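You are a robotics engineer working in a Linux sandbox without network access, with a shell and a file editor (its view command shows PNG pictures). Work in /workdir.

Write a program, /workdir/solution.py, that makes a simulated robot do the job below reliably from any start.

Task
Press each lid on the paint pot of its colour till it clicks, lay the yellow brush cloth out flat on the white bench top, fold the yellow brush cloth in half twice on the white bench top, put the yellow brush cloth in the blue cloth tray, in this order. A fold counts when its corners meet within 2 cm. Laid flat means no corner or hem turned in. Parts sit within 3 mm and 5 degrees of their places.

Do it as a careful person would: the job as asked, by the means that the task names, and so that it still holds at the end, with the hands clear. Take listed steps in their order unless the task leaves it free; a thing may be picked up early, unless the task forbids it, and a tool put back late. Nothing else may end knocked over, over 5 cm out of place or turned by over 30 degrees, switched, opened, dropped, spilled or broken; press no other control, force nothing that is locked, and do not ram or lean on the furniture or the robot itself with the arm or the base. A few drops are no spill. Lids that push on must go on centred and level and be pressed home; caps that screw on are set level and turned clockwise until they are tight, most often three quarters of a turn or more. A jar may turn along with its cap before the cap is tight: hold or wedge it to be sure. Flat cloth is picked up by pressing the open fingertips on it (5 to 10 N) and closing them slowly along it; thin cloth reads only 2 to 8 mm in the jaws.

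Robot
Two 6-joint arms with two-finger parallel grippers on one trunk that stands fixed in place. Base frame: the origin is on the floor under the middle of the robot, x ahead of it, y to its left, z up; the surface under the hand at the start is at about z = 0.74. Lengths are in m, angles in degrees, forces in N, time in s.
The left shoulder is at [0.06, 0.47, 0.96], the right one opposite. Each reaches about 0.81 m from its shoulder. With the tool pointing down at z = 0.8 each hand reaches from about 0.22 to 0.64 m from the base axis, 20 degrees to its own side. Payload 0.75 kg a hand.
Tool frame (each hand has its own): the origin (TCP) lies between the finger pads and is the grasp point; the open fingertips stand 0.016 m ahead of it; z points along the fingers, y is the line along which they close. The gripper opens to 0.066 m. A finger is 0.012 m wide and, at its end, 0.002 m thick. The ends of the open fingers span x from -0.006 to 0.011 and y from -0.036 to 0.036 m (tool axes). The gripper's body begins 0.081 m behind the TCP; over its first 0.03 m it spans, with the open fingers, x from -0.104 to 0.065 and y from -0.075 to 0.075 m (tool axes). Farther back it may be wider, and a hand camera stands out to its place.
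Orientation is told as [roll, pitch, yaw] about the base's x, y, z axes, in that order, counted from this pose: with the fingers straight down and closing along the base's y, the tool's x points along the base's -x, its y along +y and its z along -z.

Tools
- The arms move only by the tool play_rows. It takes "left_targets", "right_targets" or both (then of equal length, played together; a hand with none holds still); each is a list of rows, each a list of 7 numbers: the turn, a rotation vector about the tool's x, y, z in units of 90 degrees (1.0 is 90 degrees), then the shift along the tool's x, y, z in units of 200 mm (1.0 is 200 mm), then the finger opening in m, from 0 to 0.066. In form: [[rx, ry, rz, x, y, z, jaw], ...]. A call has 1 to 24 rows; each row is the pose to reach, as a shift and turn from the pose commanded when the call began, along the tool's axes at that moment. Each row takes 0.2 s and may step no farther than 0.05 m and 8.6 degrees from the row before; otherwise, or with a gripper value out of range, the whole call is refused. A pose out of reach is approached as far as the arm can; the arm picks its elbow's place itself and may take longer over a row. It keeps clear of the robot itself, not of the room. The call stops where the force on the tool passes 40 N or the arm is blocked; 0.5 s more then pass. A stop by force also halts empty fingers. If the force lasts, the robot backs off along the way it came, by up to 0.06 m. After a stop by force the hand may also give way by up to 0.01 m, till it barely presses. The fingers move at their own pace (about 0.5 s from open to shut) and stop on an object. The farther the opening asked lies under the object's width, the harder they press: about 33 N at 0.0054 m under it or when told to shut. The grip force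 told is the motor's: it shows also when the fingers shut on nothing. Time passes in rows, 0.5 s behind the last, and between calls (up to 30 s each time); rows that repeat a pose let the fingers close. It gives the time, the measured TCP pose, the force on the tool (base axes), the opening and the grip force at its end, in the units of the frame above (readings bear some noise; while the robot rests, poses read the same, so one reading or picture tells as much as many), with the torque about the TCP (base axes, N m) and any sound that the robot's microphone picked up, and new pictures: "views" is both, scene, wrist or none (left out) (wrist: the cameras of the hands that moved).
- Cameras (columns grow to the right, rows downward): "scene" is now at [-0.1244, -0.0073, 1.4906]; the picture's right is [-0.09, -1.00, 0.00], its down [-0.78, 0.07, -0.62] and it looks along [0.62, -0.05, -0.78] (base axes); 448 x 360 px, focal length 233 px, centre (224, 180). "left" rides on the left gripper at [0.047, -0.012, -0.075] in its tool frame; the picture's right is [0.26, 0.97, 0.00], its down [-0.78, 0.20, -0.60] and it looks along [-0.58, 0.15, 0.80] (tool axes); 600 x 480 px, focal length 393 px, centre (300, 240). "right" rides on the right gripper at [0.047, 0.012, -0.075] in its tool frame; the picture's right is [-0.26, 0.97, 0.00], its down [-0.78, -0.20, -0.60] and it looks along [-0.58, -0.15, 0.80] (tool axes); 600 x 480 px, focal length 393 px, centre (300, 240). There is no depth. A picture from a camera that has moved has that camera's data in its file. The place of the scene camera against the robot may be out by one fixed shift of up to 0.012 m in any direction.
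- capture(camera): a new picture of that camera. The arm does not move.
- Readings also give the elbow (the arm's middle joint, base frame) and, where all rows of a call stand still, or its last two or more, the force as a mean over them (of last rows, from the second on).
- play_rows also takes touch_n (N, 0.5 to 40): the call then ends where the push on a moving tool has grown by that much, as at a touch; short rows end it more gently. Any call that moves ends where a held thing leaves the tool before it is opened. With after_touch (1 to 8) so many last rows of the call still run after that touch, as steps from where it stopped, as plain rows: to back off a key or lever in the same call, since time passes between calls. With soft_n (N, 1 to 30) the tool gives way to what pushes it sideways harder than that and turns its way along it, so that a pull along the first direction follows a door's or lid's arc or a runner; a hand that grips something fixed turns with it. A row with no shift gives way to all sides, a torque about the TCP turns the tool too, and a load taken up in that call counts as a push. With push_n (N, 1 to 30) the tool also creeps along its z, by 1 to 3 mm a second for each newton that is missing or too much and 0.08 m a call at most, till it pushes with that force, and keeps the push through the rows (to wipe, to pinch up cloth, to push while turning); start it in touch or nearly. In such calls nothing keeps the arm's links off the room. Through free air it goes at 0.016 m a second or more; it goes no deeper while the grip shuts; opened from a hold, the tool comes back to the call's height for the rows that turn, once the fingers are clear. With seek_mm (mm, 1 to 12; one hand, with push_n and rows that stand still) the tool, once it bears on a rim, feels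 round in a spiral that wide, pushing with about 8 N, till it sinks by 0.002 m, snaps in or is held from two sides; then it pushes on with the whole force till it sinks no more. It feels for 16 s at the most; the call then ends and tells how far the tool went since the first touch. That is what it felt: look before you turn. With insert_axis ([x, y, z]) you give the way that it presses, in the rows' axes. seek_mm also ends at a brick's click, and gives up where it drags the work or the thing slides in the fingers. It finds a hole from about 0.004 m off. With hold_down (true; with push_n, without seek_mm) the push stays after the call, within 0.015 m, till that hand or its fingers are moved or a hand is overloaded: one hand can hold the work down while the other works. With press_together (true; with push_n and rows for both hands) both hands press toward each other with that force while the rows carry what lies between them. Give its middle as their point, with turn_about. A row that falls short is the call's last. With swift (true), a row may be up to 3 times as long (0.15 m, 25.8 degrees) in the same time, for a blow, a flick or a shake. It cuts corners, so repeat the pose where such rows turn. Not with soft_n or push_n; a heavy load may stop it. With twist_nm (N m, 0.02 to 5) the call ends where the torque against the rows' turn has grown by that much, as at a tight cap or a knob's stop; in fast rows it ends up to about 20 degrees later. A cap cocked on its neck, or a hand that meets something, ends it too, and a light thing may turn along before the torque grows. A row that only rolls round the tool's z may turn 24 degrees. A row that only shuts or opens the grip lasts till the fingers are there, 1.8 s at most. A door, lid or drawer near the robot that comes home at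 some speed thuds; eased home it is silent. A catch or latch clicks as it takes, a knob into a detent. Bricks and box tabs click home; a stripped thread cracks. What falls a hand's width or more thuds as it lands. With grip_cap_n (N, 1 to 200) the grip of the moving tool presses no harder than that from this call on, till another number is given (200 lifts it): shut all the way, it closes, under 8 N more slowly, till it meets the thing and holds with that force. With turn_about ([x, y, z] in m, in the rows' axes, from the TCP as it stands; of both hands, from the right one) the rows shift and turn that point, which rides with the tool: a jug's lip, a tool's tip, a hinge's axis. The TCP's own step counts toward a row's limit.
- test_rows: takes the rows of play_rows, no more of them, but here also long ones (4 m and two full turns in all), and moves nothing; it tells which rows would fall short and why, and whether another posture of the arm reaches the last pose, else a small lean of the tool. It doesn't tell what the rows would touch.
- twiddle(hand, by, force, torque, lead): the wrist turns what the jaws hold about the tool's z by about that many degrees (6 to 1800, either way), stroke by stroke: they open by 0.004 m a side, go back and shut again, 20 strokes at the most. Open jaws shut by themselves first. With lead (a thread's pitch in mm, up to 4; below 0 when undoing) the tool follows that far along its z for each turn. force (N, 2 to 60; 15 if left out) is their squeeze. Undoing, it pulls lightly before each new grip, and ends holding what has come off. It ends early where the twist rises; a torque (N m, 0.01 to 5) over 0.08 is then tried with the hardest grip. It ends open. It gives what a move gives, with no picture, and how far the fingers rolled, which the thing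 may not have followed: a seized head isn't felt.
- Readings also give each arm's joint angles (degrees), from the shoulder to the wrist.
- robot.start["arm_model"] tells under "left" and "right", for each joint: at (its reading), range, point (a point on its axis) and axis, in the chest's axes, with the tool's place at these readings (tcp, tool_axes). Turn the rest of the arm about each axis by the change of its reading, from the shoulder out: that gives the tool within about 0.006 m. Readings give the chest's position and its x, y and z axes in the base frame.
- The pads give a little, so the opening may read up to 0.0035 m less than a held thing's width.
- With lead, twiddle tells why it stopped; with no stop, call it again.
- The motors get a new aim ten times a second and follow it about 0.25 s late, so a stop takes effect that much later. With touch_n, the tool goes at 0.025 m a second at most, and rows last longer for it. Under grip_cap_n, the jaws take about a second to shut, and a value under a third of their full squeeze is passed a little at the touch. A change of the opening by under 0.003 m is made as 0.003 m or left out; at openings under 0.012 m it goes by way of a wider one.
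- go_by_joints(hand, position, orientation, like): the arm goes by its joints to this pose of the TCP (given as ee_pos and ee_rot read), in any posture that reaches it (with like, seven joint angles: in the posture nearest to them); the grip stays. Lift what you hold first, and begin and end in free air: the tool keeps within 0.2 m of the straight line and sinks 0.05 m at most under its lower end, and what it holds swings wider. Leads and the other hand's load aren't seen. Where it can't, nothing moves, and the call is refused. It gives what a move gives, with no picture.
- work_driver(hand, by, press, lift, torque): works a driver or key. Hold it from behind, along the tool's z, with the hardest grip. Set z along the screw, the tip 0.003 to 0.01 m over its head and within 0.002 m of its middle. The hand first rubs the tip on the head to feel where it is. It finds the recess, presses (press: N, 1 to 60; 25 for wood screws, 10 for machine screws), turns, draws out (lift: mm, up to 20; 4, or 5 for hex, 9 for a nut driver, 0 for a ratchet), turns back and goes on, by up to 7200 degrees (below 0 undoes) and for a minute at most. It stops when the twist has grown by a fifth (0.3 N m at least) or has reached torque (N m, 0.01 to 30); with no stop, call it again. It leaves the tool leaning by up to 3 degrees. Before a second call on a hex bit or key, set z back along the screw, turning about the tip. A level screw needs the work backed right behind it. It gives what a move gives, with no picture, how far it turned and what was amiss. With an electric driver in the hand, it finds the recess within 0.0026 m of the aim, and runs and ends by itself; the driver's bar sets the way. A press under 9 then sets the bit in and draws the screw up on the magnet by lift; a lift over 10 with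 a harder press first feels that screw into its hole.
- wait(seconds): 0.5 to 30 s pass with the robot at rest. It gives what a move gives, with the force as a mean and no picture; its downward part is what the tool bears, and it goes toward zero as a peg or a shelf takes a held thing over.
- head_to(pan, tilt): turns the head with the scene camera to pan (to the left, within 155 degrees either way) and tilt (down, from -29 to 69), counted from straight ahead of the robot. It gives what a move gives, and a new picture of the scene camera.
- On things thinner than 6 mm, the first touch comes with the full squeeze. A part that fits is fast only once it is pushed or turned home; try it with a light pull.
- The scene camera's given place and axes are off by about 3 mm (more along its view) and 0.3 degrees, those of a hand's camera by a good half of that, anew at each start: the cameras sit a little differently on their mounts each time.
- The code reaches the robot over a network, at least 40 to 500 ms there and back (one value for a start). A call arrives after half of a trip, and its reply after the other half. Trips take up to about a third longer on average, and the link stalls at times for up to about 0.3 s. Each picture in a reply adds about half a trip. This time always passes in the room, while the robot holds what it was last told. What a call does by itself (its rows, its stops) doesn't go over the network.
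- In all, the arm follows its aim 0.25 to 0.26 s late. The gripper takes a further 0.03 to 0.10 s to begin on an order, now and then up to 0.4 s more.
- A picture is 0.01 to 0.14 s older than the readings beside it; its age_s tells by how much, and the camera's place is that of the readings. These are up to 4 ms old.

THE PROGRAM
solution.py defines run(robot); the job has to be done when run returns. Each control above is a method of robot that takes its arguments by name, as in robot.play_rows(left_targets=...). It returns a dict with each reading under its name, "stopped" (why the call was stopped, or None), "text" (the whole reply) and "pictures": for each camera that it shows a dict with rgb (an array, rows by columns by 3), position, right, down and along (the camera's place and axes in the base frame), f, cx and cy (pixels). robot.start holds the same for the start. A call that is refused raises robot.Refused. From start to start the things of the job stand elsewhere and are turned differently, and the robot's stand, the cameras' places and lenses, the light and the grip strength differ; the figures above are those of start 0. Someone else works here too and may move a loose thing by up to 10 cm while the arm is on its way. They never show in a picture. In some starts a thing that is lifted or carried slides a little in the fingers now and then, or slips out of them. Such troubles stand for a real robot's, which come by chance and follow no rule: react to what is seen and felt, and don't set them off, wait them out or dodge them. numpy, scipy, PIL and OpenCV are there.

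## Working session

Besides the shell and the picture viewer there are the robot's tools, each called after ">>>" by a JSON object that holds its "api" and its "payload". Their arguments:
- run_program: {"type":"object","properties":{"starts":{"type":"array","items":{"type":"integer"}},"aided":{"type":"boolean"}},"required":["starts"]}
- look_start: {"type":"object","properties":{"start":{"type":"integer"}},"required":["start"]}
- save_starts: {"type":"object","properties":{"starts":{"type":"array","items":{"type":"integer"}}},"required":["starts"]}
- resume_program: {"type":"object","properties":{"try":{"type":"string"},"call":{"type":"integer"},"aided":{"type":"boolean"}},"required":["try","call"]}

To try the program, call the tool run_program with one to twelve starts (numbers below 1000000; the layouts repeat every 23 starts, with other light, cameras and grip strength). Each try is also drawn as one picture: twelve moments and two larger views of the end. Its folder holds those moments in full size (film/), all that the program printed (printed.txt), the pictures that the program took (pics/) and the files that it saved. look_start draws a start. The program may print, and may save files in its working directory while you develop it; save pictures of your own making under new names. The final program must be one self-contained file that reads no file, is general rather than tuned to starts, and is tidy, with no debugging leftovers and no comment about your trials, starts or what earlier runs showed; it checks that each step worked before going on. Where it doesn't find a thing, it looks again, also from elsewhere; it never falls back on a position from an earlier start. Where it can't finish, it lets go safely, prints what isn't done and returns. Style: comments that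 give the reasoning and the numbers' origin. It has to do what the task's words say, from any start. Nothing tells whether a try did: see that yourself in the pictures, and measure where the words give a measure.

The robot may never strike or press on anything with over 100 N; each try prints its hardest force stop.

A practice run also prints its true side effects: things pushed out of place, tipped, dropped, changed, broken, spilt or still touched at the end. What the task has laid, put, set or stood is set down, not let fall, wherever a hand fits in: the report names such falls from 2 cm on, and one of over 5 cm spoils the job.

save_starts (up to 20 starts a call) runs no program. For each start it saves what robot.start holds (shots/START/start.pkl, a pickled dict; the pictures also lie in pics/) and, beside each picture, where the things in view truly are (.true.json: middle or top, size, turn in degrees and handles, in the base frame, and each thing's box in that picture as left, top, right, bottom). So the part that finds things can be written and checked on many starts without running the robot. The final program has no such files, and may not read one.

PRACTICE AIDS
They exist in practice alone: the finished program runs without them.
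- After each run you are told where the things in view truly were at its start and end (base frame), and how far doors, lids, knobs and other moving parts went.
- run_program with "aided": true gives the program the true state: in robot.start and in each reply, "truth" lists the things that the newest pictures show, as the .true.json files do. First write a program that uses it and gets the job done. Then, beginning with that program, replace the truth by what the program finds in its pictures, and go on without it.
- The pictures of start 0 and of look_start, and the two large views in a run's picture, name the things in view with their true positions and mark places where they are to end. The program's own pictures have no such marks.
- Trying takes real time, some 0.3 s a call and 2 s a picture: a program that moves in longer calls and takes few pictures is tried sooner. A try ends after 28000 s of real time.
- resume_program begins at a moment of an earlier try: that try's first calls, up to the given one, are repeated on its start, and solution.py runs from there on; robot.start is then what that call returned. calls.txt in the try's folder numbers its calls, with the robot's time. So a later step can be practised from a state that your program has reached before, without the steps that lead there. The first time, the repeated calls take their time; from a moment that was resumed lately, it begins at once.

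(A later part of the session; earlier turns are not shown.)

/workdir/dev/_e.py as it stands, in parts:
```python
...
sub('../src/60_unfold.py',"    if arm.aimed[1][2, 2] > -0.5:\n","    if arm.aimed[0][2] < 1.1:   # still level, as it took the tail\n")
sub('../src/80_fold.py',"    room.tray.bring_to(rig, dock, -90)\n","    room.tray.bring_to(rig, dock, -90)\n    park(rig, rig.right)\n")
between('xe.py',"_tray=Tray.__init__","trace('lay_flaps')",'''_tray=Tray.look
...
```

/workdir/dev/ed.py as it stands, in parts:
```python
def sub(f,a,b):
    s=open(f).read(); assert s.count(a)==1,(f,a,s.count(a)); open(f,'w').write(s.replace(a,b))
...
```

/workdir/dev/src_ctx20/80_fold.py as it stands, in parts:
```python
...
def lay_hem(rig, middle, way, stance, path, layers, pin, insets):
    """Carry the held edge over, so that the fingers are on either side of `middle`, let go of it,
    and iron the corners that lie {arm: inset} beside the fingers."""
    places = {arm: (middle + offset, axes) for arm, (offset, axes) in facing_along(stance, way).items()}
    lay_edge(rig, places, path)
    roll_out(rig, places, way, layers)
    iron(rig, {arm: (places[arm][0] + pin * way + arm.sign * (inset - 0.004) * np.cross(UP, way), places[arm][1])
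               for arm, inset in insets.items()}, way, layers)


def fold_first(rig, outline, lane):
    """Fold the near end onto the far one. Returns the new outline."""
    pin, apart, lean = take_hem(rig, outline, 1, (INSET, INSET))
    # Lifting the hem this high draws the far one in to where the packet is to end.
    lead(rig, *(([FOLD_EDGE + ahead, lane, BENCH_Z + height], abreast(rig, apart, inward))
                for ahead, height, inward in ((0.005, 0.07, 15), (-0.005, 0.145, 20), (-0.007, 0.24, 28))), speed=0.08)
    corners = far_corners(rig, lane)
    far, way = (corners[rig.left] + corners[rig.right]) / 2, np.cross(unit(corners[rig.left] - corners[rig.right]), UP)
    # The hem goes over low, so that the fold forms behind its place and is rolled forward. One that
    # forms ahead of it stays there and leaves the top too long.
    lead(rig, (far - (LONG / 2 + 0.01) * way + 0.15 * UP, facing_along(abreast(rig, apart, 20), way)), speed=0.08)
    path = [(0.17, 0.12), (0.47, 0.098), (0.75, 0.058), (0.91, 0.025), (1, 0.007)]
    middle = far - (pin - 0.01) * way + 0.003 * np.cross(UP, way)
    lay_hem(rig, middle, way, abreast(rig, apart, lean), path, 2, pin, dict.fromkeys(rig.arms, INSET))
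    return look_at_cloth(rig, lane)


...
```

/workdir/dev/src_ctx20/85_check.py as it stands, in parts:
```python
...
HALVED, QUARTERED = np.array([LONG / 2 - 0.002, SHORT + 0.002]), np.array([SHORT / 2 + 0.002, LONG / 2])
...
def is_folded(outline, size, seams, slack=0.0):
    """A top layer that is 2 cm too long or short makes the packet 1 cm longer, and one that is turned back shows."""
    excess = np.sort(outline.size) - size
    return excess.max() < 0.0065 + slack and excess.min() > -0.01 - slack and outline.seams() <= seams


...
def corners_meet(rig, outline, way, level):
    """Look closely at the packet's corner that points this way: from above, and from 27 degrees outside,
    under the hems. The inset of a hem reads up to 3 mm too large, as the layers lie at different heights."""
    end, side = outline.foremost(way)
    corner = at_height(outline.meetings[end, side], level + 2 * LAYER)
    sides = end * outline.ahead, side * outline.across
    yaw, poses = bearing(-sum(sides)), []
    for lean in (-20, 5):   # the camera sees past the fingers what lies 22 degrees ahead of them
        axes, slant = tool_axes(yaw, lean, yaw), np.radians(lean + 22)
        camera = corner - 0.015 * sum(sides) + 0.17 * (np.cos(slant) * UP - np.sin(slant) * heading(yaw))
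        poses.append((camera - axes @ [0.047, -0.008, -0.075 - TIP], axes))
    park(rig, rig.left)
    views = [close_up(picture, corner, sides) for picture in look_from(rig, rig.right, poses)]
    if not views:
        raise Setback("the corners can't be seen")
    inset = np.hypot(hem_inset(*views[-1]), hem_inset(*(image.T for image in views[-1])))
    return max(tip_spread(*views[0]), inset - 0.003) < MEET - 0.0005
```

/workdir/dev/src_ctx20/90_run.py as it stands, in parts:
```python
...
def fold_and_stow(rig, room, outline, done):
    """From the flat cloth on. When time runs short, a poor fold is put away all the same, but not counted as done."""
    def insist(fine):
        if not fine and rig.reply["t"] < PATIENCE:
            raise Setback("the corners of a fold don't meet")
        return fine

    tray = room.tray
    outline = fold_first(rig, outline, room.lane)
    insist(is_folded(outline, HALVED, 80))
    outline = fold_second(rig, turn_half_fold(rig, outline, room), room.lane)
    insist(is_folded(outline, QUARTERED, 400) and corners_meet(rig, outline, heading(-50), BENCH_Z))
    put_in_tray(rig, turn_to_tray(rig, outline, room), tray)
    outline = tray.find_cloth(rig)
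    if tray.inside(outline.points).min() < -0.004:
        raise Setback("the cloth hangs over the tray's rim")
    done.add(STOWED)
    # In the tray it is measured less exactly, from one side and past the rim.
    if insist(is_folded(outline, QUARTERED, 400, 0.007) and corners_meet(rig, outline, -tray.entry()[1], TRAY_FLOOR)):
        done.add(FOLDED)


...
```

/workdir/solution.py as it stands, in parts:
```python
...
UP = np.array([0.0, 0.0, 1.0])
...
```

```bash
cd /workdir; sed -n 1,186p src/60_unfold.py; sed -n 104,200p src/70_flat.py
```

```text
# ---------------------------------------------------------------- from a heap to the corners of a short side

TAIL_LEVEL = 0.89                      # a level hand at this height clears the pots
HANG = np.array([0.45, -0.03, 1.37])   # both hands reach under this, and the cloth hangs free
DIAGONAL = 0.41                        # opposite corners hang 0.43 m or more apart, neighbours 0.39 at most
# Ways to offer the jaws to a hanging corner. They grip only over the last 2.5 cm of the fingers.
OFFERS = ((0, 0.016, 0.025), (40, 0.014, 0.033), (0, 0.006, 0.038), (-30, 0.014, 0.033))


def corner_grips(arm, tip, inward):
    """The poses that close along a corner's diagonal, the outer finger on its very tip."""
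    point = tip + (OPEN / 2 + 0.004) * inward
    outward = arm.outward(point)
    yaw = outward + wrap(bearing(inward) + 90 - outward, 180)
    return grips(arm, point, yaw + np.array([0, 15, -15, 30, -30]))


def pick_up(rig, outline, room, tip_number):
    """Pinch the heap at one of its sharpest tips, which mostly are corners of the cloth. Layers that were
    folded together hang together, though; without a `tip_number` the top one alone is pinched, lightly
    and well inside. Returns the arm that holds it."""
    inner = outline.points[np.argsort(-outline.depth)[:2000:200]]
    places = [(point - OPEN / 2 * way, way) for point in inner for way in (outline.ahead, outline.across)]
    force, raised = 4.0, LAYER * min(1 / outline.share - 1, 3)
    if tip_number is not None:
        places, force, raised = outline.tips()[tip_number:2] + places, 7.0, 0.0
    holds = ((arm, pose) for tip, inward in places for arm in (rig.arms if tip[1] > 0.03 else rig.arms[::-1])
             for pose in itertools.islice(corner_grips(arm, tip, inward), 1)
             if room.is_clear(pose[0] + np.outer(np.linspace(-0.035, 0.035, 5), pose[1][:, 1])))
    for arm, (position, axes) in itertools.islice(holds, 4):
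        park(rig, rig.other(arm))
        floor = TRAY_FLOOR if room.tray.inside(position) > 0 else BENCH_Z
        pinch(rig, {arm: (position + (floor - BENCH_Z + raised) * UP, axes)}, force)
        if holding(arm):
            return arm
    raise Setback("the cloth can't be pinched up")


def sight_tail(rig, arm):
    """The line from this hand's camera to the lowest cloth that shows, or None; and whether
    the cloth ends there, rather than behind a finger or at the picture's edge."""
    picture = rig.look(arm)
    pixels = np.argwhere(largest(cloth_pixels(picture)[0]))[:, ::-1]
    if len(pixels) < 300:
        return None, False
    rays = unit(picture.rays(pixels))
    lowest = rays[:, 2] < rays[:, 2].min() + 0.004
    u, v = pixels[lowest].mean(0).round().astype(int)
    covered = grow(np.pad(picture.hidden(), 1, constant_values=1), 5)[v + 1, u + 1]
    return (picture.position, unit(rays[lowest].mean(0))), not covered


def tail_view(arm, tail, aside):
    """The pose from which the camera, under the fingers, is level with `tail`."""
    aside *= -arm.sign
    return tail - 0.19 * heading(arm.outward(tail) + aside), facing(arm, tail, 68, aside)


def meeting_point(lines, top):
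    """Where the lines of sight meet; if they don't tell, straight under `top`."""
    across = [np.eye(3) - np.outer(ray, ray) for _, ray in lines] + [0.002 * np.diag([1, 1, 0])]
    through = [origin for origin, _ in lines] + [top]
    return np.linalg.solve(sum(across), sum(a @ p for a, p in zip(across, through)))


def hang(rig, arm, height):
    position = at_height(HANG, height)
    rig.go(arm, position, facing(arm, position), speed=0.2)
    still_held(arm)


def find_tail(rig, holder, aside):
    """Bring the lowest point of the cloth that hangs from `holder` level with the other hand's
    camera, and sight it from two sides."""
    arm = rig.other(holder)
    for _ in range(5):
        line = sight_tail(rig, arm)[0]
        if line is None:   # a short tail hangs above the picture
            hang(rig, holder, max(holder.position[2] - 0.13, 1.02))
            continue
        tail = meeting_point([line], holder.position)
        hang(rig, holder, np.clip(holder.position[2] + TAIL_LEVEL - tail[2], 1.02, HANG[2]))
        lines = []
        for angle in (0, aside) if aside else (28, 0):
            rig.go(arm, *tail_view(arm, at_height(tail, TAIL_LEVEL), angle))
            line, whole = sight_tail(rig, arm)
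            lines += [line] * whole
        if len(lines) == 2:
            return meeting_point(lines, holder.position)
    raise Setback("the hanging cloth isn't seen")


def take_tail(rig, holder, aside, within, overlap):
    """With the other hand, grip the lowest point of the cloth that hangs from `holder`: `within` behind
    the fingertips and `overlap` past them. Returns how far that point is from the holder's fingertips."""
    arm, tail = rig.other(holder), find_tail(rig, holder, aside)
    length = norm(tail - holder.position)
    if tail[2] < TAIL_LEVEL - 0.04:
        raise Setback("the cloth hangs too low")
    # Fingers that come from the side push the cloth away, so it is lowered in between them.
    way = heading(arm.outward(tail) - arm.sign * aside)
    under = tail - 0.022 * UP + within * way
    rig.move({arm: [Way(under - 0.12 * way, facing(arm, tail, 80, -arm.sign * aside), OPEN), Way(under)]})
    rig.shift(holder, -(0.022 + overlap) * UP, speed=0.1)
    rig.go(arm, jaw=0.0)
    return length


def side_by_side(rig, holder, length, lane):
    """Bring up the hand that has just taken the tail, with slack in the cloth."""
    arm, half = rig.other(holder), np.clip(0.35 * length, 0.045, 0.105)
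    places = {hand: np.array([HANG[0], lane + hand.sign * half, 1.03]) for hand in rig.arms}
    rig.move({arm: [Way(places[arm], facing(arm, places[arm], 80))],
              holder: [Way(places[holder] + half * UP, facing(holder, places[holder]))]}, 0.2)
    return places


def leave_to(rig, arm):
    """Let go with the other hand, and hang the cloth up."""
    other = rig.other(arm)
    still_held(arm)
    rig.go(other, jaw=OPEN)
    rig.go(other, [0.36, 0.3 * other.sign, 1.2], tool_axes(), speed=0.2)
    if arm.aimed[0][2] < 1.1:   # still level, as it took the tail
        rig.swing(arm, arm.aimed[0] + 0.15 * UP, facing(arm, arm.aimed[0], 20))
    hang(rig, arm, HANG[2])
    park(rig, other)


def hand_over(rig, holder, length, lane):
    """Leave the cloth to the hand that has taken its tail."""
    arm = rig.other(holder)
    places = side_by_side(rig, holder, length, lane)
    if length > 0.27:
        # Cloth that falls on the pots snags there, so it is let go of high up, if it is
        # long enough for the other hand to turn its fingers down first.
        rig.swing(arm, places[arm] + 0.12 * UP, facing(arm, places[arm], 20))
        rig.move({hand: [Way(places[hand] + 0.3 * UP, facing(hand, places[hand]))] for hand in rig.arms}, 0.2)
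    leave_to(rig, arm)


def jolt(rig, arm):
    """Shake loose the layers that cling to each other."""
    with suppress(Setback):   # near the end of its reach the arm may fall behind, which does no harm
        rig.move({arm: [Way(HANG - depth * UP) for depth in (0.15, 0.01) * 3]}, speed=0.7, swift=True)
    hang(rig, arm, HANG[2])


def hold_diagonal(rig, holder, lane):
    """From a hold anywhere on the cloth to two opposite corners: the lowest point of a hanging
    cloth is a corner, and the lowest under a corner is the opposite one. Returns their distance."""
    rig.rise(holder, 1.0)
    hang(rig, holder, HANG[2])
    # The first hold may be on an edge, from which the cloth hangs almost as long as from a corner.
    for enough in [DIAGONAL + 0.03] + [DIAGONAL] * 5:
        arm = rig.other(holder)
        jolt(rig, holder)
        view = tail_view(arm, at_height(HANG, TAIL_LEVEL + 0.025), 0)
        rig.swing(arm, *view)   # the wrist has to bend the other way, which it can only by its joints
        rig.wait()
        for aside, within, overlap in OFFERS:
            length = take_tail(rig, holder, aside, within, overlap)
            if holding(arm, 0.0006):
                break
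            rig.move({arm: [Way(jaw=OPEN), Way(*tail_view(arm, arm.aimed[0] + 0.04 * UP, aside)), Way(*view)]})
            rig.shift(holder, 0.05 * UP)
        else:
            raise Setback("the hanging corner escapes the fingers")
        if length > enough:
            places = side_by_side(rig, holder, length, lane)
            rig.swing(arm, places[arm] + 0.12 * UP, facing(arm, places[arm], 20))
            still_held(*rig.arms)
            return length
        hand_over(rig, holder, length, lane)
        holder = arm
    raise Setback("no two opposite corners were found")


def shake(rig, middle, apart, give, roll=0.0):
    slack, taut = (middle, abreast(rig, apart - give, 25, roll)), (middle, abreast(rig, apart, 25, roll))
    lead(rig, taut)
    lead(rig, slack, taut, slack, taut, speed=0.7, swift=True)
    still_held(*rig.arms)

        step = total / count
        points = across_at(outline, BENCH_EDGE + 0.02 + step + moved)
        drag(rig, {arm: stroke(arm, room, [(point + (farther - moved) * AHEAD, point + (farther - moved - step) * AHEAD)
                                           for farther in (0, 0.025, 0.05) for point in points[arm.sign]])
                   for arm in rig.arms})
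        moved += step
    return moved


def draw_back(rig, outline, room, moved):
    """Draw the cloth by its far corners to its place in the lane."""
    tips, lane = {side: outline.corner(1, side) - moved * AHEAD for side in (1, -1)}, room.lane
    along = unit(tips[1] - tips[-1])
    half = min(norm(tips[1] - tips[-1]), SHORT) / 2 + 0.009   # the soft arms then keep the far hem taut
    places = [*itertools.product((0.025, 0.05, 0.08), (0.03, 0.045, 0.06, 0.08, 0.1)), (0.025, 0.15), (0.025, 0.2)]
    drag(rig, {arm: stroke(arm, room, [(tips[arm.sign] + back * np.cross(UP, along) - arm.sign * inset * along,
                                        np.array([NEAR_EDGE + LONG - back, lane + arm.sign * (half - inset), 0]))
                                       for inset, back in places])
               for arm in rig.arms})


def is_ready(outline, lane):
    """Whether it lies flat, and in its place in the lane."""
    off = outline.points.mean(0)[:2] - [NEAR_EDGE + LONG / 2, lane]
    room_for_hands = min(outline.corner(-1, side)[0] for side in (1, -1)) > ROBOT_FRONT + 0.072
    return outline.is_flat() and abs(outline.yaw) < 8 and norm(off) < 0.035 and room_for_hands


def straighten(rig, outline, room):
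    """Hang the rumpled near end over the edge and draw it back; once more if it alone is still at fault."""
    for _ in range(2):
        draw_back(rig, outline, room, hang_over_edge(rig, outline, room))
        outline = look_at_cloth(rig, room.lane)
        if outline.is_flat() or not outline.whole_end(1):
            break
    return outline


def spread(rig, room, attempt, layered):
    """One go at laying the cloth flat from however it lies. Returns its outline.

    Laid down by a short side, the trailing end comes out straight and the held end rumpled; that one is
    then straightened over the bench's edge. A corner that was held twisted leaves a flap along the side;
    for that the cloth is taken by its near end and laid again. Creases that outlast this call for a new start."""
    lane, outline = room.lane, room.find_cloth(rig)
    if not outline.is_flat() or attempt % 3 == 2:
        holder = pick_up(rig, outline, room, None if layered or attempt % 4 == 2 else int(attempt % 4 == 3))
        hold = hold_open(rig, holder, lane)
        for relays_left in (1, 0):
            lay_out(rig, lane, *hold)
            outline = look_at_cloth(rig, lane)
            if outline.share < 0.72:   # a flap this wide doesn't hang out
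                break
            outline = straighten(rig, outline, room)
            if outline.is_flat() or not relays_left or outline.width(-1) < SHORT - 0.04:
                break
            take_near_end(rig, outline)
            hold = hold_up(rig, lane) or (pull_open(rig, lane, 0), 0)
    for _ in range(2):
        if outline.is_flat() and not is_ready(outline, lane):
            draw_back(rig, outline, room, 0.0)
            outline = look_at_cloth(rig, lane)
    if not is_ready(outline, lane):
        raise Setback("the cloth doesn't lie flat")
    return outline
```

```bash
cd /workdir; python3 - <<'E'
import sys
sys.path.insert(0,'dev')
from ed import *
sub('src/90_run.py','''    # In the tray it is measured less exactly, from one side and past the rim.
    if insist(is_folded(outline, QUARTERED, 400, 0.007) and''','''    # In the tray it is measured less exactly, from one side and past the rim, whose shadow looks like a seam.
    if insist(is_folded(outline, QUARTERED, 1500, 0.007) and''')
sub('src/85_check.py','reads up to 3 mm too large','reads up to 4 mm too large')
sub('src/85_check.py','inset - 0.003)','inset - 0.004)')
sub('src/80_fold.py','''    middle = far - (pin - 0.01) * way + 0.003 * np.cross(UP, way)
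''','''    # The top layer goes 5 mm to the left: an edge with the lower layer sticking out is pinched whole for the next fold.
    middle = far - (pin - 0.01) * way + 0.005 * np.cross(UP, way)
''')
sub('src/60_unfold.py','''    for arm, (position, axes) in itertools.islice(holds, 4):
''','''    for harder, (arm, (position, axes)) in zip((0, 1, 2.5, 4), holds):
''')
sub('src/60_unfold.py','''raised) * UP, axes)}, force)''','''raised) * UP, axes)}, force + harder)''')
E
./build.sh final; wc solution.py; awk 'length>120' solution.py | wc -l; cat dev/t5.py | head -40; cd dev; timeout 200 python3 t5.py 0 3 13 2>&1 | tail -20
```

```text
unused: ['run']
long lines: []
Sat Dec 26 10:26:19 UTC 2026
  2361  15309 117160 solution.py
0
from fake import *
from lay2 import things,rect as trect
import sol,sys,traceback
rig=fake('023_start2')
rig.settle=lambda *a,**k:0
def swing_to(arm,q,h):
    rig.keep_apart({arm:np.linspace(arm.aim,q,20)}); arm.aim=arm.q=q
rig.swing_to=swing_to
worst=[99,9,9]
def play(rows,**k):
    for a,r in rows.items():
        a.command,a.jaw,a.aim,a.push=r[-1]; a.q=a.aim; a.width=.002 if a.jaw==0 else a.jaw
        p=[np.degrees(x[2][4]) for x in r]; worst[0]=min(worst[0],min(np.abs(p)))
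        for x in r:
            p,ax=a.true_pose(x[2]); b=p+BODY@ax.T; worst[2]=min(worst[2],(balls(p,ax)[2:,2]-BALLS[2:,3]).min())
            if not np.all((b[:,0]>ROBOT_FRONT)|(b[:,2]>ROBOT_FRONT_TOP)): print('BODY',a.side,p.round(3)); break
    worst[1]=min(worst[1],gap(rig.left.aimed,rig.right.aimed))
rig.play=play
def filled(corners):
    return cv2.fillPoly(np.zeros(PLAN.shape,np.uint8),[np.round(PLAN.cells(corners)).astype(np.int32)],1)>0
def corners(x0,x1,y,w,yaw=0):
    c=np.array([(x0+x1)/2,y,0]); return np.array([c+i*heading(yaw)*(x1-x0)/2+j*heading(yaw+90)*w/2 for i,j in((1,1),(1,-1),(-1,-1),(-1,1))])
def rect(*a): return Outline(filled(corners(*a)))
def home():
    for a in rig.arms: a.aim=a.q=a.joints_for(np.array([.38,y+a.sign*.3,1.04]),side_on(a,-10)); a.jaw=OPEN
res=[]
def T(name,f):
    home(); worst[:]=99,9,9
    try:
        f()
        if worst[0]<12 or worst[1]<.008 or worst[2]<.783: res.append('%s p%.0f g%.3f b%.3f'%(name,*worst))
    except Setback as e: res.append('%s FAIL %s %s'%(name,str(e)[:22],' '.join('%s:%d'%(x.name,x.lineno) for x in traceback.extract_tb(e.__traceback__)[2:4])))
def shut(*arms):
    for a in arms or rig.arms: a.jaw=0;a.width=.002
S={}
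class Pic: pass
rig.look=lambda a=None:(S.setdefault('looks',[]).append(a),Pic())[1]
sol.box_in=lambda *a:S['tray']
sol.cloth_plan=lambda *a,**k:(S['mask'],None)
def lac(r,l):
0 | lane -0.085 | 4 views 2 done | again p6 g0.121 b0.816
3 | lane -0.104 | 4 views 2 done | again p6 g0.121 b0.816
13 | lane -0.099 | 4 views 2 done | again p6 g0.121 b0.816
```

```bash
cd /workdir; cat src/00_head.py src/10_arm.py
```

```text
"""Lids on the paint pots; brush cloth spread, folded twice and put in its tray."""
import itertools
import re
from contextlib import suppress

import cv2
import numpy as np
from scipy import ndimage

BENCH_Z = 0.74    # height of the bench top, from the robot's description
TIP = 0.016       # the fingertips stand this far ahead of the TCP
OPEN = 0.066      # widest opening of the jaws
UP = np.array([0.0, 0.0, 1.0])
FINGERS_DOWN = np.diag([-1.0, 1.0, -1.0])   # tool axes at roll = pitch = yaw = 0


class Setback(Exception):
    """An attempt at a step has failed; the message says why."""


# ---------------------------------------------------------------- geometry

def norm(v):
    return np.linalg.norm(v, axis=-1)


def unit(v):
    v = np.asarray(v, float)
    return v / np.maximum(norm(v), 1e-12)[..., None]


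def turn(vector):
    """Rotation matrix of a rotation vector (radians)."""
    return cv2.Rodrigues(np.asarray(vector, float))[0]


def turn_vector(matrix):
    """Rotation vector of a matrix; unlike OpenCV's it is exact for tiny angles too."""
    skew = (matrix - matrix.T)[[2, 0, 1], [1, 2, 0]] / 2
    sine, cosine = norm(skew), (np.trace(matrix) - 1) / 2
    if cosine < -0.99:
        return cv2.Rodrigues(matrix)[0].ravel()
    return skew if sine < 1e-9 else skew * np.arctan2(sine, cosine) / sine


def heading(degrees):
    """Level unit vector at this angle from the base's x."""
    return np.array([np.cos(np.radians(degrees)), np.sin(np.radians(degrees)), 0.0])


def bearing(v):
    return float(np.degrees(np.arctan2(v[1], v[0])))


def wrap(degrees, period=360):
    return (degrees + period / 2) % period - period / 2


def at_height(point, z):
    return np.array([point[0], point[1], z])


def tool_axes(yaw=0.0, tilt=0.0, toward=0.0):
    """Fingers down, closing across the bearing `yaw` (the way the hand's camera
    looks), then leaned by `tilt` so that they point out to the bearing `toward`."""
    return turn(np.radians(tilt) * heading(toward - 90)) @ turn(np.radians(yaw) * UP) @ FINGERS_DOWN


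def lean_and_yaw(axes):
    """Split tool axes into the level rotation vector that leans the fingers, and the yaw."""
    across = np.cross(-UP, axes[:, 2])
    lean = unit(across) * np.arctan2(norm(across), -axes[2, 2])
    return lean, bearing(-(turn(-lean) @ axes)[:, 0])


def axes_from_reading(angles):
    roll, pitch, yaw = np.radians(angles)
    return turn([0, 0, yaw]) @ turn([0, pitch, 0]) @ turn([roll, 0, 0]) @ FINGERS_DOWN


def reading_from_axes(axes):
    m = axes @ FINGERS_DOWN
    return np.degrees([np.arctan2(m[2, 1], m[2, 2]), -np.arcsin(m[2, 0]), np.arctan2(m[1, 0], m[0, 0])])


def blur(image, sigma):
    return cv2.GaussianBlur(image, (0, 0), sigma)


def disc(radius):
    size = 2 * int(round(radius)) + 1
    return cv2.getStructuringElement(cv2.MORPH_ELLIPSE, (size, size))


def grow(mask, radius):
    return cv2.dilate(mask.astype(np.uint8), disc(radius)) > 0


def shrink(mask, radius):
    return cv2.erode(mask.astype(np.uint8), disc(radius)) > 0


class Grid:
    """A plan of the bench: rows run along x, columns along y, `step` metres apart."""

    def __init__(self, x0, x1, y0, y1, step):
        self.origin, self.step = np.array([x0, y0]), step
        self.shape = (int((x1 - x0) / step), int((y1 - y0) / step))

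    def cells(self, points):
        """(column, row) of points."""
        return ((np.asarray(points)[..., :2] - self.origin) / self.step)[..., ::-1]

    def points(self, cells, z=BENCH_Z):
        xy = np.asarray(cells, float)[..., ::-1] * self.step + self.origin
        return np.concatenate([xy, np.full(xy.shape[:-1] + (1,), z)], -1)

    def everywhere(self, z=BENCH_Z):
        return self.points(np.indices(self.shape)[::-1].transpose(1, 2, 0), z)

    def read(self, image, points, outside=0.0):
        cells = self.cells(points)
        return ndimage.map_coordinates(np.asarray(image, np.float32), [cells[..., 1], cells[..., 0]],
                                       order=1, cval=outside)


def once(method):
    """Keep what a method without arguments returns."""
    def kept(self):
        known = self.__dict__.setdefault("known", {})
        if method not in known:
            known[method] = method(self)
        return known[method]
    return kept


class Picture:
    """A picture with its camera's place and axes (right, down, along) in the base frame."""

    def __init__(self, data, arm=None):
        self.rgb = np.asarray(data["rgb"])
        self.focal = data["f"]
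        self.centre = np.array([data["cx"], data["cy"]]) - 0.5
        self.told = (np.array(data["position"], float), np.array([data["right"], data["down"], data["along"]]).T)
        self.position, self.axes = self.told
        self.arm = arm
        if arm is not None:
            self.joints, self.width = arm.q.copy(), arm.width
            self.correct(arm.error)

    def correct(self, error):
        """Move a hand camera from where it was read to where it is, given the arm's errors."""
        read_tcp, read_axes = self.arm.forward(self.joints)
        self.tip, self.tool = self.arm.true_pose(self.joints, error)
        self.position = self.tip + self.tool @ (read_axes.T @ (self.told[0] - read_tcp) + error[11:14] - TIP * UP)
        self.axes = self.tool @ turn(error[14:17]) @ read_axes.T @ self.told[1]

    def pixels(self, points):
        local = (points - self.position) @ self.axes
        return local[..., :2] / np.maximum(local[..., 2:], 1e-3) * self.focal + self.centre

    def rays(self, pixels):
        flat = (np.asarray(pixels, float) - self.centre) / self.focal
        return np.concatenate([flat, np.ones(flat.shape[:-1] + (1,))], -1) @ self.axes.T

    def on_level(self, pixels, z=BENCH_Z):
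        """Where the rays through these pixels meet the height z."""
        rays = self.rays(pixels)
        return self.position + rays * (z - self.position[2]) / np.minimum(rays[..., 2:], -1e-3)

    def from_above(self, image, grid, z=BENCH_Z):
        """`image` (of this picture's size) as a plan of the level z; 0 where it shows nothing."""
        pixels = self.pixels(grid.everywhere(z)).astype(np.float32)
        return cv2.remap(np.asarray(image, np.float32), pixels.clip(-9, 9999), None, cv2.INTER_LINEAR)

    @once
    def smooth(self):
        return blur(self.rgb.astype(np.float32), 0.7)

    @once
    def hidden(self):
        """1 where the hand's own open fingers are in the way."""
        if self.arm is None or self.width < OPEN / 2:
            return np.zeros(self.rgb.shape[:2], np.float32)
        return self.arm.fingers.astype(np.float32)

    @once
    def balanced(self):
        """Colours as shares of the bench's white, which takes out exposure and colour cast.
        The bench fills the brightest part of every picture that is used."""
        image = self.rgb.astype(np.float32)
        least = blur(image, 1.5).min(2)
        low, high = np.percentile(least, [80, 97])
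        return image / image[(least >= low) & (least <= high)].mean(0).clip(1)

    def tinted(self):
        """Colours freed of the camera's cast alone; this also serves where no bench is in view."""
        if self.arm is None:
            return self.balanced()
        return self.rgb.astype(np.float32) / self.arm.white


# ---------------------------------------------------------------- the arms

JOINTS = [0, 1, 3, 4, 5, 6]   # of the seven that are listed, the third doesn't move
UPPER_ARM, FOREARM, HAND = 0.306, 0.3, 0.2   # lengths from arm_model; the hand's is wrist to TCP
# Corners of the gripper's body from the fingertips, in tool axes, as described.
BODY = np.array([[x, y, -0.081 - TIP] for x in (-0.104, 0.065) for y in (-0.075, 0.075)])
# The hand as balls (x, y, z from the fingertips in tool axes, radius), taken from pictures of it:
# fingers, their rail, the camera, the box opposite, and the wrist.
BALLS = np.array([[0, 0, -0.035, 0.028], [0.003, 0, -0.07, 0.04], [0, -0.055, -0.105, 0.028], [0, 0.055, -0.105, 0.028],
                  [0.052, 0, -0.1, 0.018], [-0.085, 0, -0.135, 0.033], [-0.01, 0, -0.13, 0.04], [0, 0, -0.18, 0.035],
                  [0, 0, -0.225, 0.04]])
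ROBOT_FRONT, ROBOT_FRONT_TOP = 0.185, 0.94   # test_rows keeps those corners ahead of this x, up to this z
# How the soft joints answer, measured as command minus reading on the resting arm:
STIFFNESS = np.array([43.0, 265.0, 227.0, 10.0, 37.0, 10.4])   # N m per radian
FRICTION = np.radians([0.24, 0.65, 0.44, 0.0, 0.08, 0.3])      # lag behind the last movement
SAG = np.radians([0.0, 2.36, 1.7, 0.0, 6.0, 0.0])              # per metre of the hand's lever
# Spread of the errors in the readings: six joint zeros, shift (3) and lean (2) of the
# arm's foot, shift (3) and turn (3) of the camera on its mount. They follow the
# description: tool 2 to 6 degrees and some mm off, cameras about 2 mm and 0.2 degrees.
ERROR_SPREAD = np.r_[np.radians([1.5, 0.7, 0.9, 4, 3, 4]), 0.005, 0.005, 0.003, np.radians([0.3, 0.3]),
                     [0.0015] * 3, np.radians([0.2] * 3)]


def balls(position, axes):
    return position + BALLS[:, :3] @ axes.T


def gap(first, second):
    """The room between two hands at these poses."""
    return (norm(balls(*first)[:, None] - balls(*second)) - BALLS[:, 3] - BALLS[:, 3:]).min()


class Arm:
    """One arm's kinematics and state. Joint vectors are motor readings in radians;
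    poses are true ones, of the point between the fingertips, unless they come from forward()."""

    def __init__(self, side, start):
        model, chest = start["arm_model"][side], np.array(start["chest position"])
        self.side = side
        self.sign = 1 if side == "left" else -1
        self.at = np.radians(model["at"])[JOINTS]
        self.limits = np.radians(model["range"])[JOINTS]
        self.joint_axes = unit(np.array(model["axis"])[JOINTS])
        self.joint_points = np.array(model["point"])[JOINTS] + chest
        self.tcp = np.array(model["tcp"]) + chest
        self.tool = turn(turn_vector(np.array(model["tool_axes"]).T @ FINGERS_DOWN)) @ FINGERS_DOWN
        self.shoulder = self.joint_points[1]
        self.error = np.zeros(len(ERROR_SPREAD))
        self.read(start)
        self.aim = self.q.copy()             # joints that the arm is meant to stand at
        self.command = self.forward(self.q)  # the pose that the next rows count from
        self.jaw = OPEN                      # opening asked for
        self.push = np.zeros(3)              # force that the tool is meant to press with
        self.white = self.fingers = None     # its camera's white, and the pixels of the open fingers

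    def chain(self, q):
        """Each joint's axis and point, and the tool's pose, at joint angles q."""
        rotation, shift, axes, points = np.eye(3), np.zeros(3), [], []
        for axis, point, angle in zip(self.joint_axes, self.joint_points, q - self.at):
            axes.append(rotation @ axis)
            points.append(rotation @ point + shift)
            step = turn(axes[-1] * angle)
            rotation, shift = step @ rotation, step @ (shift - points[-1]) + points[-1]
        return np.array(axes), np.array(points), rotation @ self.tcp + shift, rotation @ self.tool

    def forward(self, q):
        return self.chain(q)[2:]

    def inverse(self, position, axes, q):
        """Joints near q that give this pose (Newton's method), or None."""
        for _ in range(25):
            joint_axes, points, tcp, tool = self.chain(q)
            miss = np.r_[position - tcp, turn_vector(axes @ tool.T)]
            if norm(miss) < 1e-5:
                return q
            jacobian = np.hstack([np.cross(joint_axes, tcp - points), joint_axes]).T
            step = np.linalg.solve(jacobian.T @ jacobian + 1e-7 * np.eye(6), jacobian.T @ miss)
            q = q + step * min(1.0, 0.6 / max(abs(step)))
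        return None

    def true_pose(self, q, error=None):
        error = self.error if error is None else error
        position, axes = self.forward(q + error[:6])
        lean = turn([error[9], error[10], 0])
        return self.shoulder + error[6:9] + lean @ (position + TIP * axes[:, 2] - self.shoulder), lean @ axes

    def joints_for(self, position, axes, near=None):
        """Readings at which the tool truly has this pose, or None if it is out of reach."""
        lean = turn([self.error[9], self.error[10], 0])
        position = self.shoulder + lean.T @ (position - self.shoulder - self.error[6:9])
        axes = lean.T @ axes
        position = position - TIP * axes[:, 2]
        wrist = position - HAND * axes[:, 2] - self.shoulder
        if norm(wrist) > UPPER_ARM + FOREARM - 0.004:
            return None
        if near is None:
            way = self.sign * bearing(wrist)
            near = np.radians([-way, 20, 80, 0, 70, wrap(self.sign * bearing(axes[:, 1]) - self.sign * 90 - way)])
        q = self.inverse(position, axes, near + self.error[:6])
        if q is None:
            return None
        q = q - self.error[:6]
        room = np.radians(2)   # left for the sag and friction allowances
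        return q if np.all((q > self.limits[:, 0] + room) & (q < self.limits[:, 1] - room)) else None

    def reaches(self, position, fingers):
        """Whether the tips can be at `position` with the fingers along these directions, short of a
        straight elbow, with the upper arm within 77 degrees of upright (its stop is at 81) and the
        wrist bent by less than 115 (its stop is at 126)."""
        wrist = position - (HAND + TIP) * fingers - self.shoulder - self.error[6:9]
        span = norm(wrist)
        bend = np.arccos(np.clip((UPPER_ARM ** 2 + span ** 2 - FOREARM ** 2) / (2 * UPPER_ARM * span), -1, 1))
        slope = np.arctan2(norm(wrist[..., :2]), wrist[..., 2])
        outward = (unit(wrist[..., :2]) * fingers[..., :2]).sum(-1)
        along = outward * np.sin(slope + bend) + fingers[..., 2] * np.cos(slope + bend)   # of the forearm
        return (span < 0.595) & (slope - bend < np.radians(77)) & (along > np.cos(np.radians(115)))

    def can(self, position, axes):
        """Whether the hand can take this pose, with its body clear of the robot's own, the wrist's
        roll short of its stops, and the wrist bent: rows can't lead through a straight one."""
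        body = position + BODY @ axes.T
        clear = np.all((body[:, 0] > ROBOT_FRONT) | (body[:, 2] > ROBOT_FRONT_TOP))
        rolled = abs(wrap(lean_and_yaw(axes)[1] - self.outward(position)))
        if not (clear and rolled < 150 and self.reaches(position, axes[:, 2])):
            return False
        q = self.joints_for(position, axes)
        return q is not None and q[4] > np.radians(14)

    def leaned_to_reach(self, position, axes):
        """`axes` leaned outward by the least that brings `position` within reach, or None."""
        pivot, fingers = heading(self.outward(position) - 90), axes[:, 2]
        angles = np.radians(np.arange(0, 90, 0.5))[:, None]
        leaned = (fingers * np.cos(angles) + np.cross(pivot, fingers) * np.sin(angles)
                  + pivot * (pivot @ fingers) * (1 - np.cos(angles)))
        fine = self.reaches(position, leaned)
        return turn(pivot * angles[fine.argmax()]) @ axes if fine.any() else None

    def command_for(self, q, moving=0.0, push=np.zeros(3)):
        """The pose to ask for so that the soft joints end up at q, pressing with `push`."""
        axes, points, tcp, tool = self.chain(q)
        weight = np.cross(tcp - 0.14 * tool[:, 2] - points, -UP)
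        pressing = np.cross(tcp + TIP * tool[:, 2] - points, push)
        return self.forward(q - SAG * (axes * weight).sum(1) + FRICTION * moving
                            + (axes * pressing).sum(1) / STIFFNESS)

    def as_numbers(self, position, axes, jaw, push, before=None):
        """Position (3), lean (3), yaw, jaw and push (3) in one vector that can be interpolated.
        The yaw is kept within half a turn of the arm's own bearing, as the wrist's roll is."""
        numbers = np.zeros(11) if before is None else before.copy()
        for part, value in ((slice(0, 3), position), (7, jaw), (slice(8, 11), push)):
            if value is not None:
                numbers[part] = value
        if axes is not None:
            numbers[3:6], yaw = lean_and_yaw(axes)
            numbers[6] = np.radians(self.outward(numbers) + wrap(yaw - self.outward(numbers)))
        return numbers

    def read(self, reply):
        key = self.side + "_"
        # The pose is told more finely than the joints are.
        told = np.radians(reply[key + "joint angles"])[JOINTS]
        fine = self.inverse(np.array(reply[key + "ee_pos"]), axes_from_reading(reply[key + "ee_rot"]), told)
        self.q = fine if fine is not None and max(abs(fine - told)) < 0.05 else told
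        self.width = reply[key + "width"]
        self.force = np.array(reply.get(key + "mean force", reply[key + "force"]))

    @property
    def position(self):
        return self.true_pose(self.q)[0]

    @property
    def axes(self):
        return self.true_pose(self.q)[1]

    @property
    def aimed(self):
        return self.true_pose(self.aim)

    def outward(self, point):
        """Bearing of a point as seen from the shoulder."""
        return bearing(np.asarray(point)[:2] - self.shoulder[:2])


class Way:
    """A waypoint; what is left out stays as it was."""

    def __init__(self, position=None, axes=None, jaw=None, push=None):
        self.position, self.axes, self.jaw, self.push = position, axes, jaw, push


class Rig:
    """The robot, moved and read in true base coordinates."""

    def __init__(self, robot):
        self.robot = robot
        self.left, self.right = self.arms = [Arm(side, robot.start) for side in ("left", "right")]
        self.reply = robot.start
        self.heard = ""
        self.firmest = 20.0   # N; the hardest push that stays under the robot's own force limit

    def other(self, arm):
        return self.right if arm is self.left else self.left

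    def take(self, reply):
        self.reply = reply
        self.heard += str(reply.get("heard", ""))
        for arm in self.arms:
            arm.read(reply)
        return reply

    def wait(self, seconds=0.5):
        self.take(self.robot.wait(seconds=seconds))

    def look(self, arm=None):
        """A picture from this arm's camera, or from the scene camera."""
        name = arm.side if arm else "scene"
        return Picture(self.robot.capture(camera=name)["pictures"][name], arm)

    def swing(self, arm, position, axes):
        """Go by the joints, through free air. This also tells exactly what is commanded."""
        position = np.asarray(position, float)
        axes = arm.leaned_to_reach(position, axes)
        q = None if axes is None else arm.joints_for(position, axes)
        if q is None:
            raise Setback("a pose is out of reach")
        self.swing_to(arm, q, 2)

    def keep_apart(self, paths):
        """The robot lets its hands run into each other, so their paths ({arm: joints}) are checked here."""
        steps = max(map(len, paths.values()))
        poses = [[arm.aimed] + [arm.true_pose(q) for q in paths[arm]] if arm in paths else [arm.aimed] * (steps + 1)
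                 for arm in self.arms]
        gaps = [gap(*pair) for pair in zip(*poses)]
        if min(gaps) < min(0.004, gaps[0] - 0.002):
            raise Setback("the hands would touch each other")

    def swing_to(self, arm, q, halvings):
        self.keep_apart({arm: np.linspace(arm.aim, q, 20)})
        command = arm.command_for(q)
        like = np.zeros(7)
        like[JOINTS] = np.degrees(q)
        try:
            self.take(self.robot.go_by_joints(hand=arm.side, position=command[0].tolist(),
                                              orientation=reading_from_axes(command[1]).tolist(), like=like.tolist()))
        except self.robot.Refused as refusal:
            if not halvings:
                raise Setback(str(refusal)) from refusal
            # A wide arc is refused for straying from the straight line; its halves stray less.
            self.swing_to(arm, (arm.aim + q) / 2, halvings - 1)
            self.swing_to(arm, q, halvings - 1)
        arm.aim, arm.command, arm.push = q, command, np.zeros(3)

    def move(self, ways, speed=0.15, **options):
        """Lead one or both arms ({arm: [Way, ...]}) along straight lines, in step with each
        other; a hand leans outward where it must to reach."""
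        rows = {arm: [] for arm in ways}
        joints = {arm: arm.aim for arm in ways}
        moving = {arm: np.zeros(6) for arm in ways}
        state = {arm: arm.as_numbers(*arm.aimed, arm.jaw, arm.push) for arm in ways}
        for leg in zip(*ways.values()):
            goal = {arm: arm.as_numbers(way.position, way.axes, way.jaw, way.push, state[arm])
                    for arm, way in zip(ways, leg)}
            change = np.abs([goal[arm] - state[arm] for arm in ways])
            # A row lasts 0.2 s. It turns by 6 degrees and adds 3 N at most; in slow moves the
            # jaws go 6 mm a row.
            count = int(np.ceil(max(norm(change[:, :3]).max() / (0.2 * speed), norm(change[:, 3:7]).max() / 0.105,
                                    change[:, 7].max() / 0.006 * (speed < 0.1), change[:, 8:].max() / 3, 0.5)))
            for arm in ways:
                for now in np.linspace(state[arm], goal[arm], count + 1)[1:]:
                    axes = arm.leaned_to_reach(now[:3], turn(now[3:6]) @ turn(now[6] * UP) @ FINGERS_DOWN)
                    q = None if axes is None else arm.joints_for(now[:3], axes, joints[arm])
                    if q is None:
                        raise Setback("a pose is out of reach")
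                    # Friction turns round within about 0.15 degrees of a joint's movement.
                    moving[arm] = np.clip(moving[arm] + (q - joints[arm]) / np.radians(0.15), -1, 1)
                    joints[arm] = q
                    rows[arm].append((arm.command_for(q, moving[arm], now[8:]), now[7], q, now[8:]))
            state = goal
        self.keep_apart({arm: [row[2] for row in played] for arm, played in rows.items()})
        # Let the arm catch up, then drop the friction allowance, or it would creep on.
        for arm, played in rows.items():
            _, jaw, q, push = played[-1]
            played += [played[-1], (arm.command_for(q, 0.0, push), jaw, q, push)]
        self.play(rows, **options)

    def play(self, rows, **options):
        """Play rows of (commanded pose, jaw, aimed joints, push), 24 to a call."""
        while any(rows.values()):
            rows = self.within_limits(rows, 3 if options.get("swift") else 1)
            targets = {}
            for arm, played in rows.items():
                origin, frame = arm.command
                targets[arm.side + "_targets"] = [
                    [*(turn_vector(frame.T @ axes) / (np.pi / 2)).tolist(),
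                     *(frame.T @ (position - origin) / 0.2).tolist(), float(np.clip(jaw, 0, OPEN))]
                    for (position, axes), jaw, _, _ in played[:24]]
            try:
                reply = self.take(self.robot.play_rows(**targets, **options))
            except self.robot.Refused as refusal:
                raise Setback(str(refusal)) from refusal
            # A call also ends when the fingers lose touch with something. That is no reason to
            # stay there; what they hold is told by their opening afterwards.
            lost = re.search(r"row (\d+).*left the tool", reply["stopped"] or "")
            done = int(lost[1]) if lost else 24
            for arm, played in rows.items():
                arm.command, arm.jaw, arm.aim, arm.push = played[:done][-1]
                if reply["stopped"]:
                    arm.command = arm.forward(arm.q)
            if not lost and (reply["stopped"] or "out of reach" in reply["text"]):
                for arm in rows:
                    arm.aim, arm.command, arm.push = arm.q.copy(), arm.forward(arm.q), np.zeros(3)
                raise Setback(reply["stopped"] or "an arm couldn't follow its path")
            rows = {arm: played[min(done, len(played) - bool(lost)):] for arm, played in rows.items()}

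    @staticmethod
    def within_limits(rows, factor):
        """Split rows that would step farther than the 0.05 m and 8.6 degrees allowed."""
        out = {arm: [] for arm in rows}
        before = {arm: arm.command for arm in rows}
        for step in zip(*rows.values()):
            change = {arm: (row[0][0] - before[arm][0], turn_vector(before[arm][1].T @ row[0][1]))
                      for arm, row in zip(rows, step)}
            count = int(max(max(norm(shift) / 0.049, np.degrees(norm(twist)) / 8.4)
                            for shift, twist in change.values()) / factor) + 1
            for arm, row in zip(rows, step):
                (position, axes), (shift, twist) = before[arm], change[arm]
                out[arm] += [((position + shift * k / count, axes @ turn(twist * k / count)), *row[1:])
                             for k in range(1, count + 1)]
                before[arm] = row[0]
        return out

    def go(self, arm, position=None, axes=None, jaw=None, push=None, **options):
        self.move({arm: [Way(position, axes, jaw, push)]}, **options)

    def open(self, *arms):
        """Open the jaws where they are, whatever the pose."""
        self.play({arm: [(arm.command, OPEN, arm.aim, np.zeros(3))] * 3 for arm in arms})

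    def shift(self, arm, vector, **options):
        self.go(arm, arm.aimed[0] + np.asarray(vector), **options)

    def rise(self, arm, height, **options):
        if arm.aimed[0][2] < height - 0.001:
            self.go(arm, at_height(arm.aimed[0], height), **options)

    def travel(self, arm, position, axes, height, jaw=None, speed=0.15):
        """Up to `height` at least, across, and down to `position`."""
        start = arm.aimed[0]
        self.move({arm: [Way(at_height(start, max(height, start[2]))),
                         Way(at_height(position, max(height, position[2])), axes, jaw), Way(position)]}, speed)

    def settle(self, *arms, within=0.001):
        """Nudge joints that friction has left short of their aim."""
        for _ in range(3):
            if all(norm(arm.position - arm.aimed[0]) < within for arm in arms):
                return
            rows = {}
            for arm in arms:
                moving = np.clip((arm.aim - arm.q) / np.radians(0.12), -1.15, 1.15)
                rows[arm] = [(arm.command_for(arm.aim, share * moving), arm.jaw, arm.aim, np.zeros(3))
                             for share in (1, 1, 1, 0)]
            self.play(rows)
```

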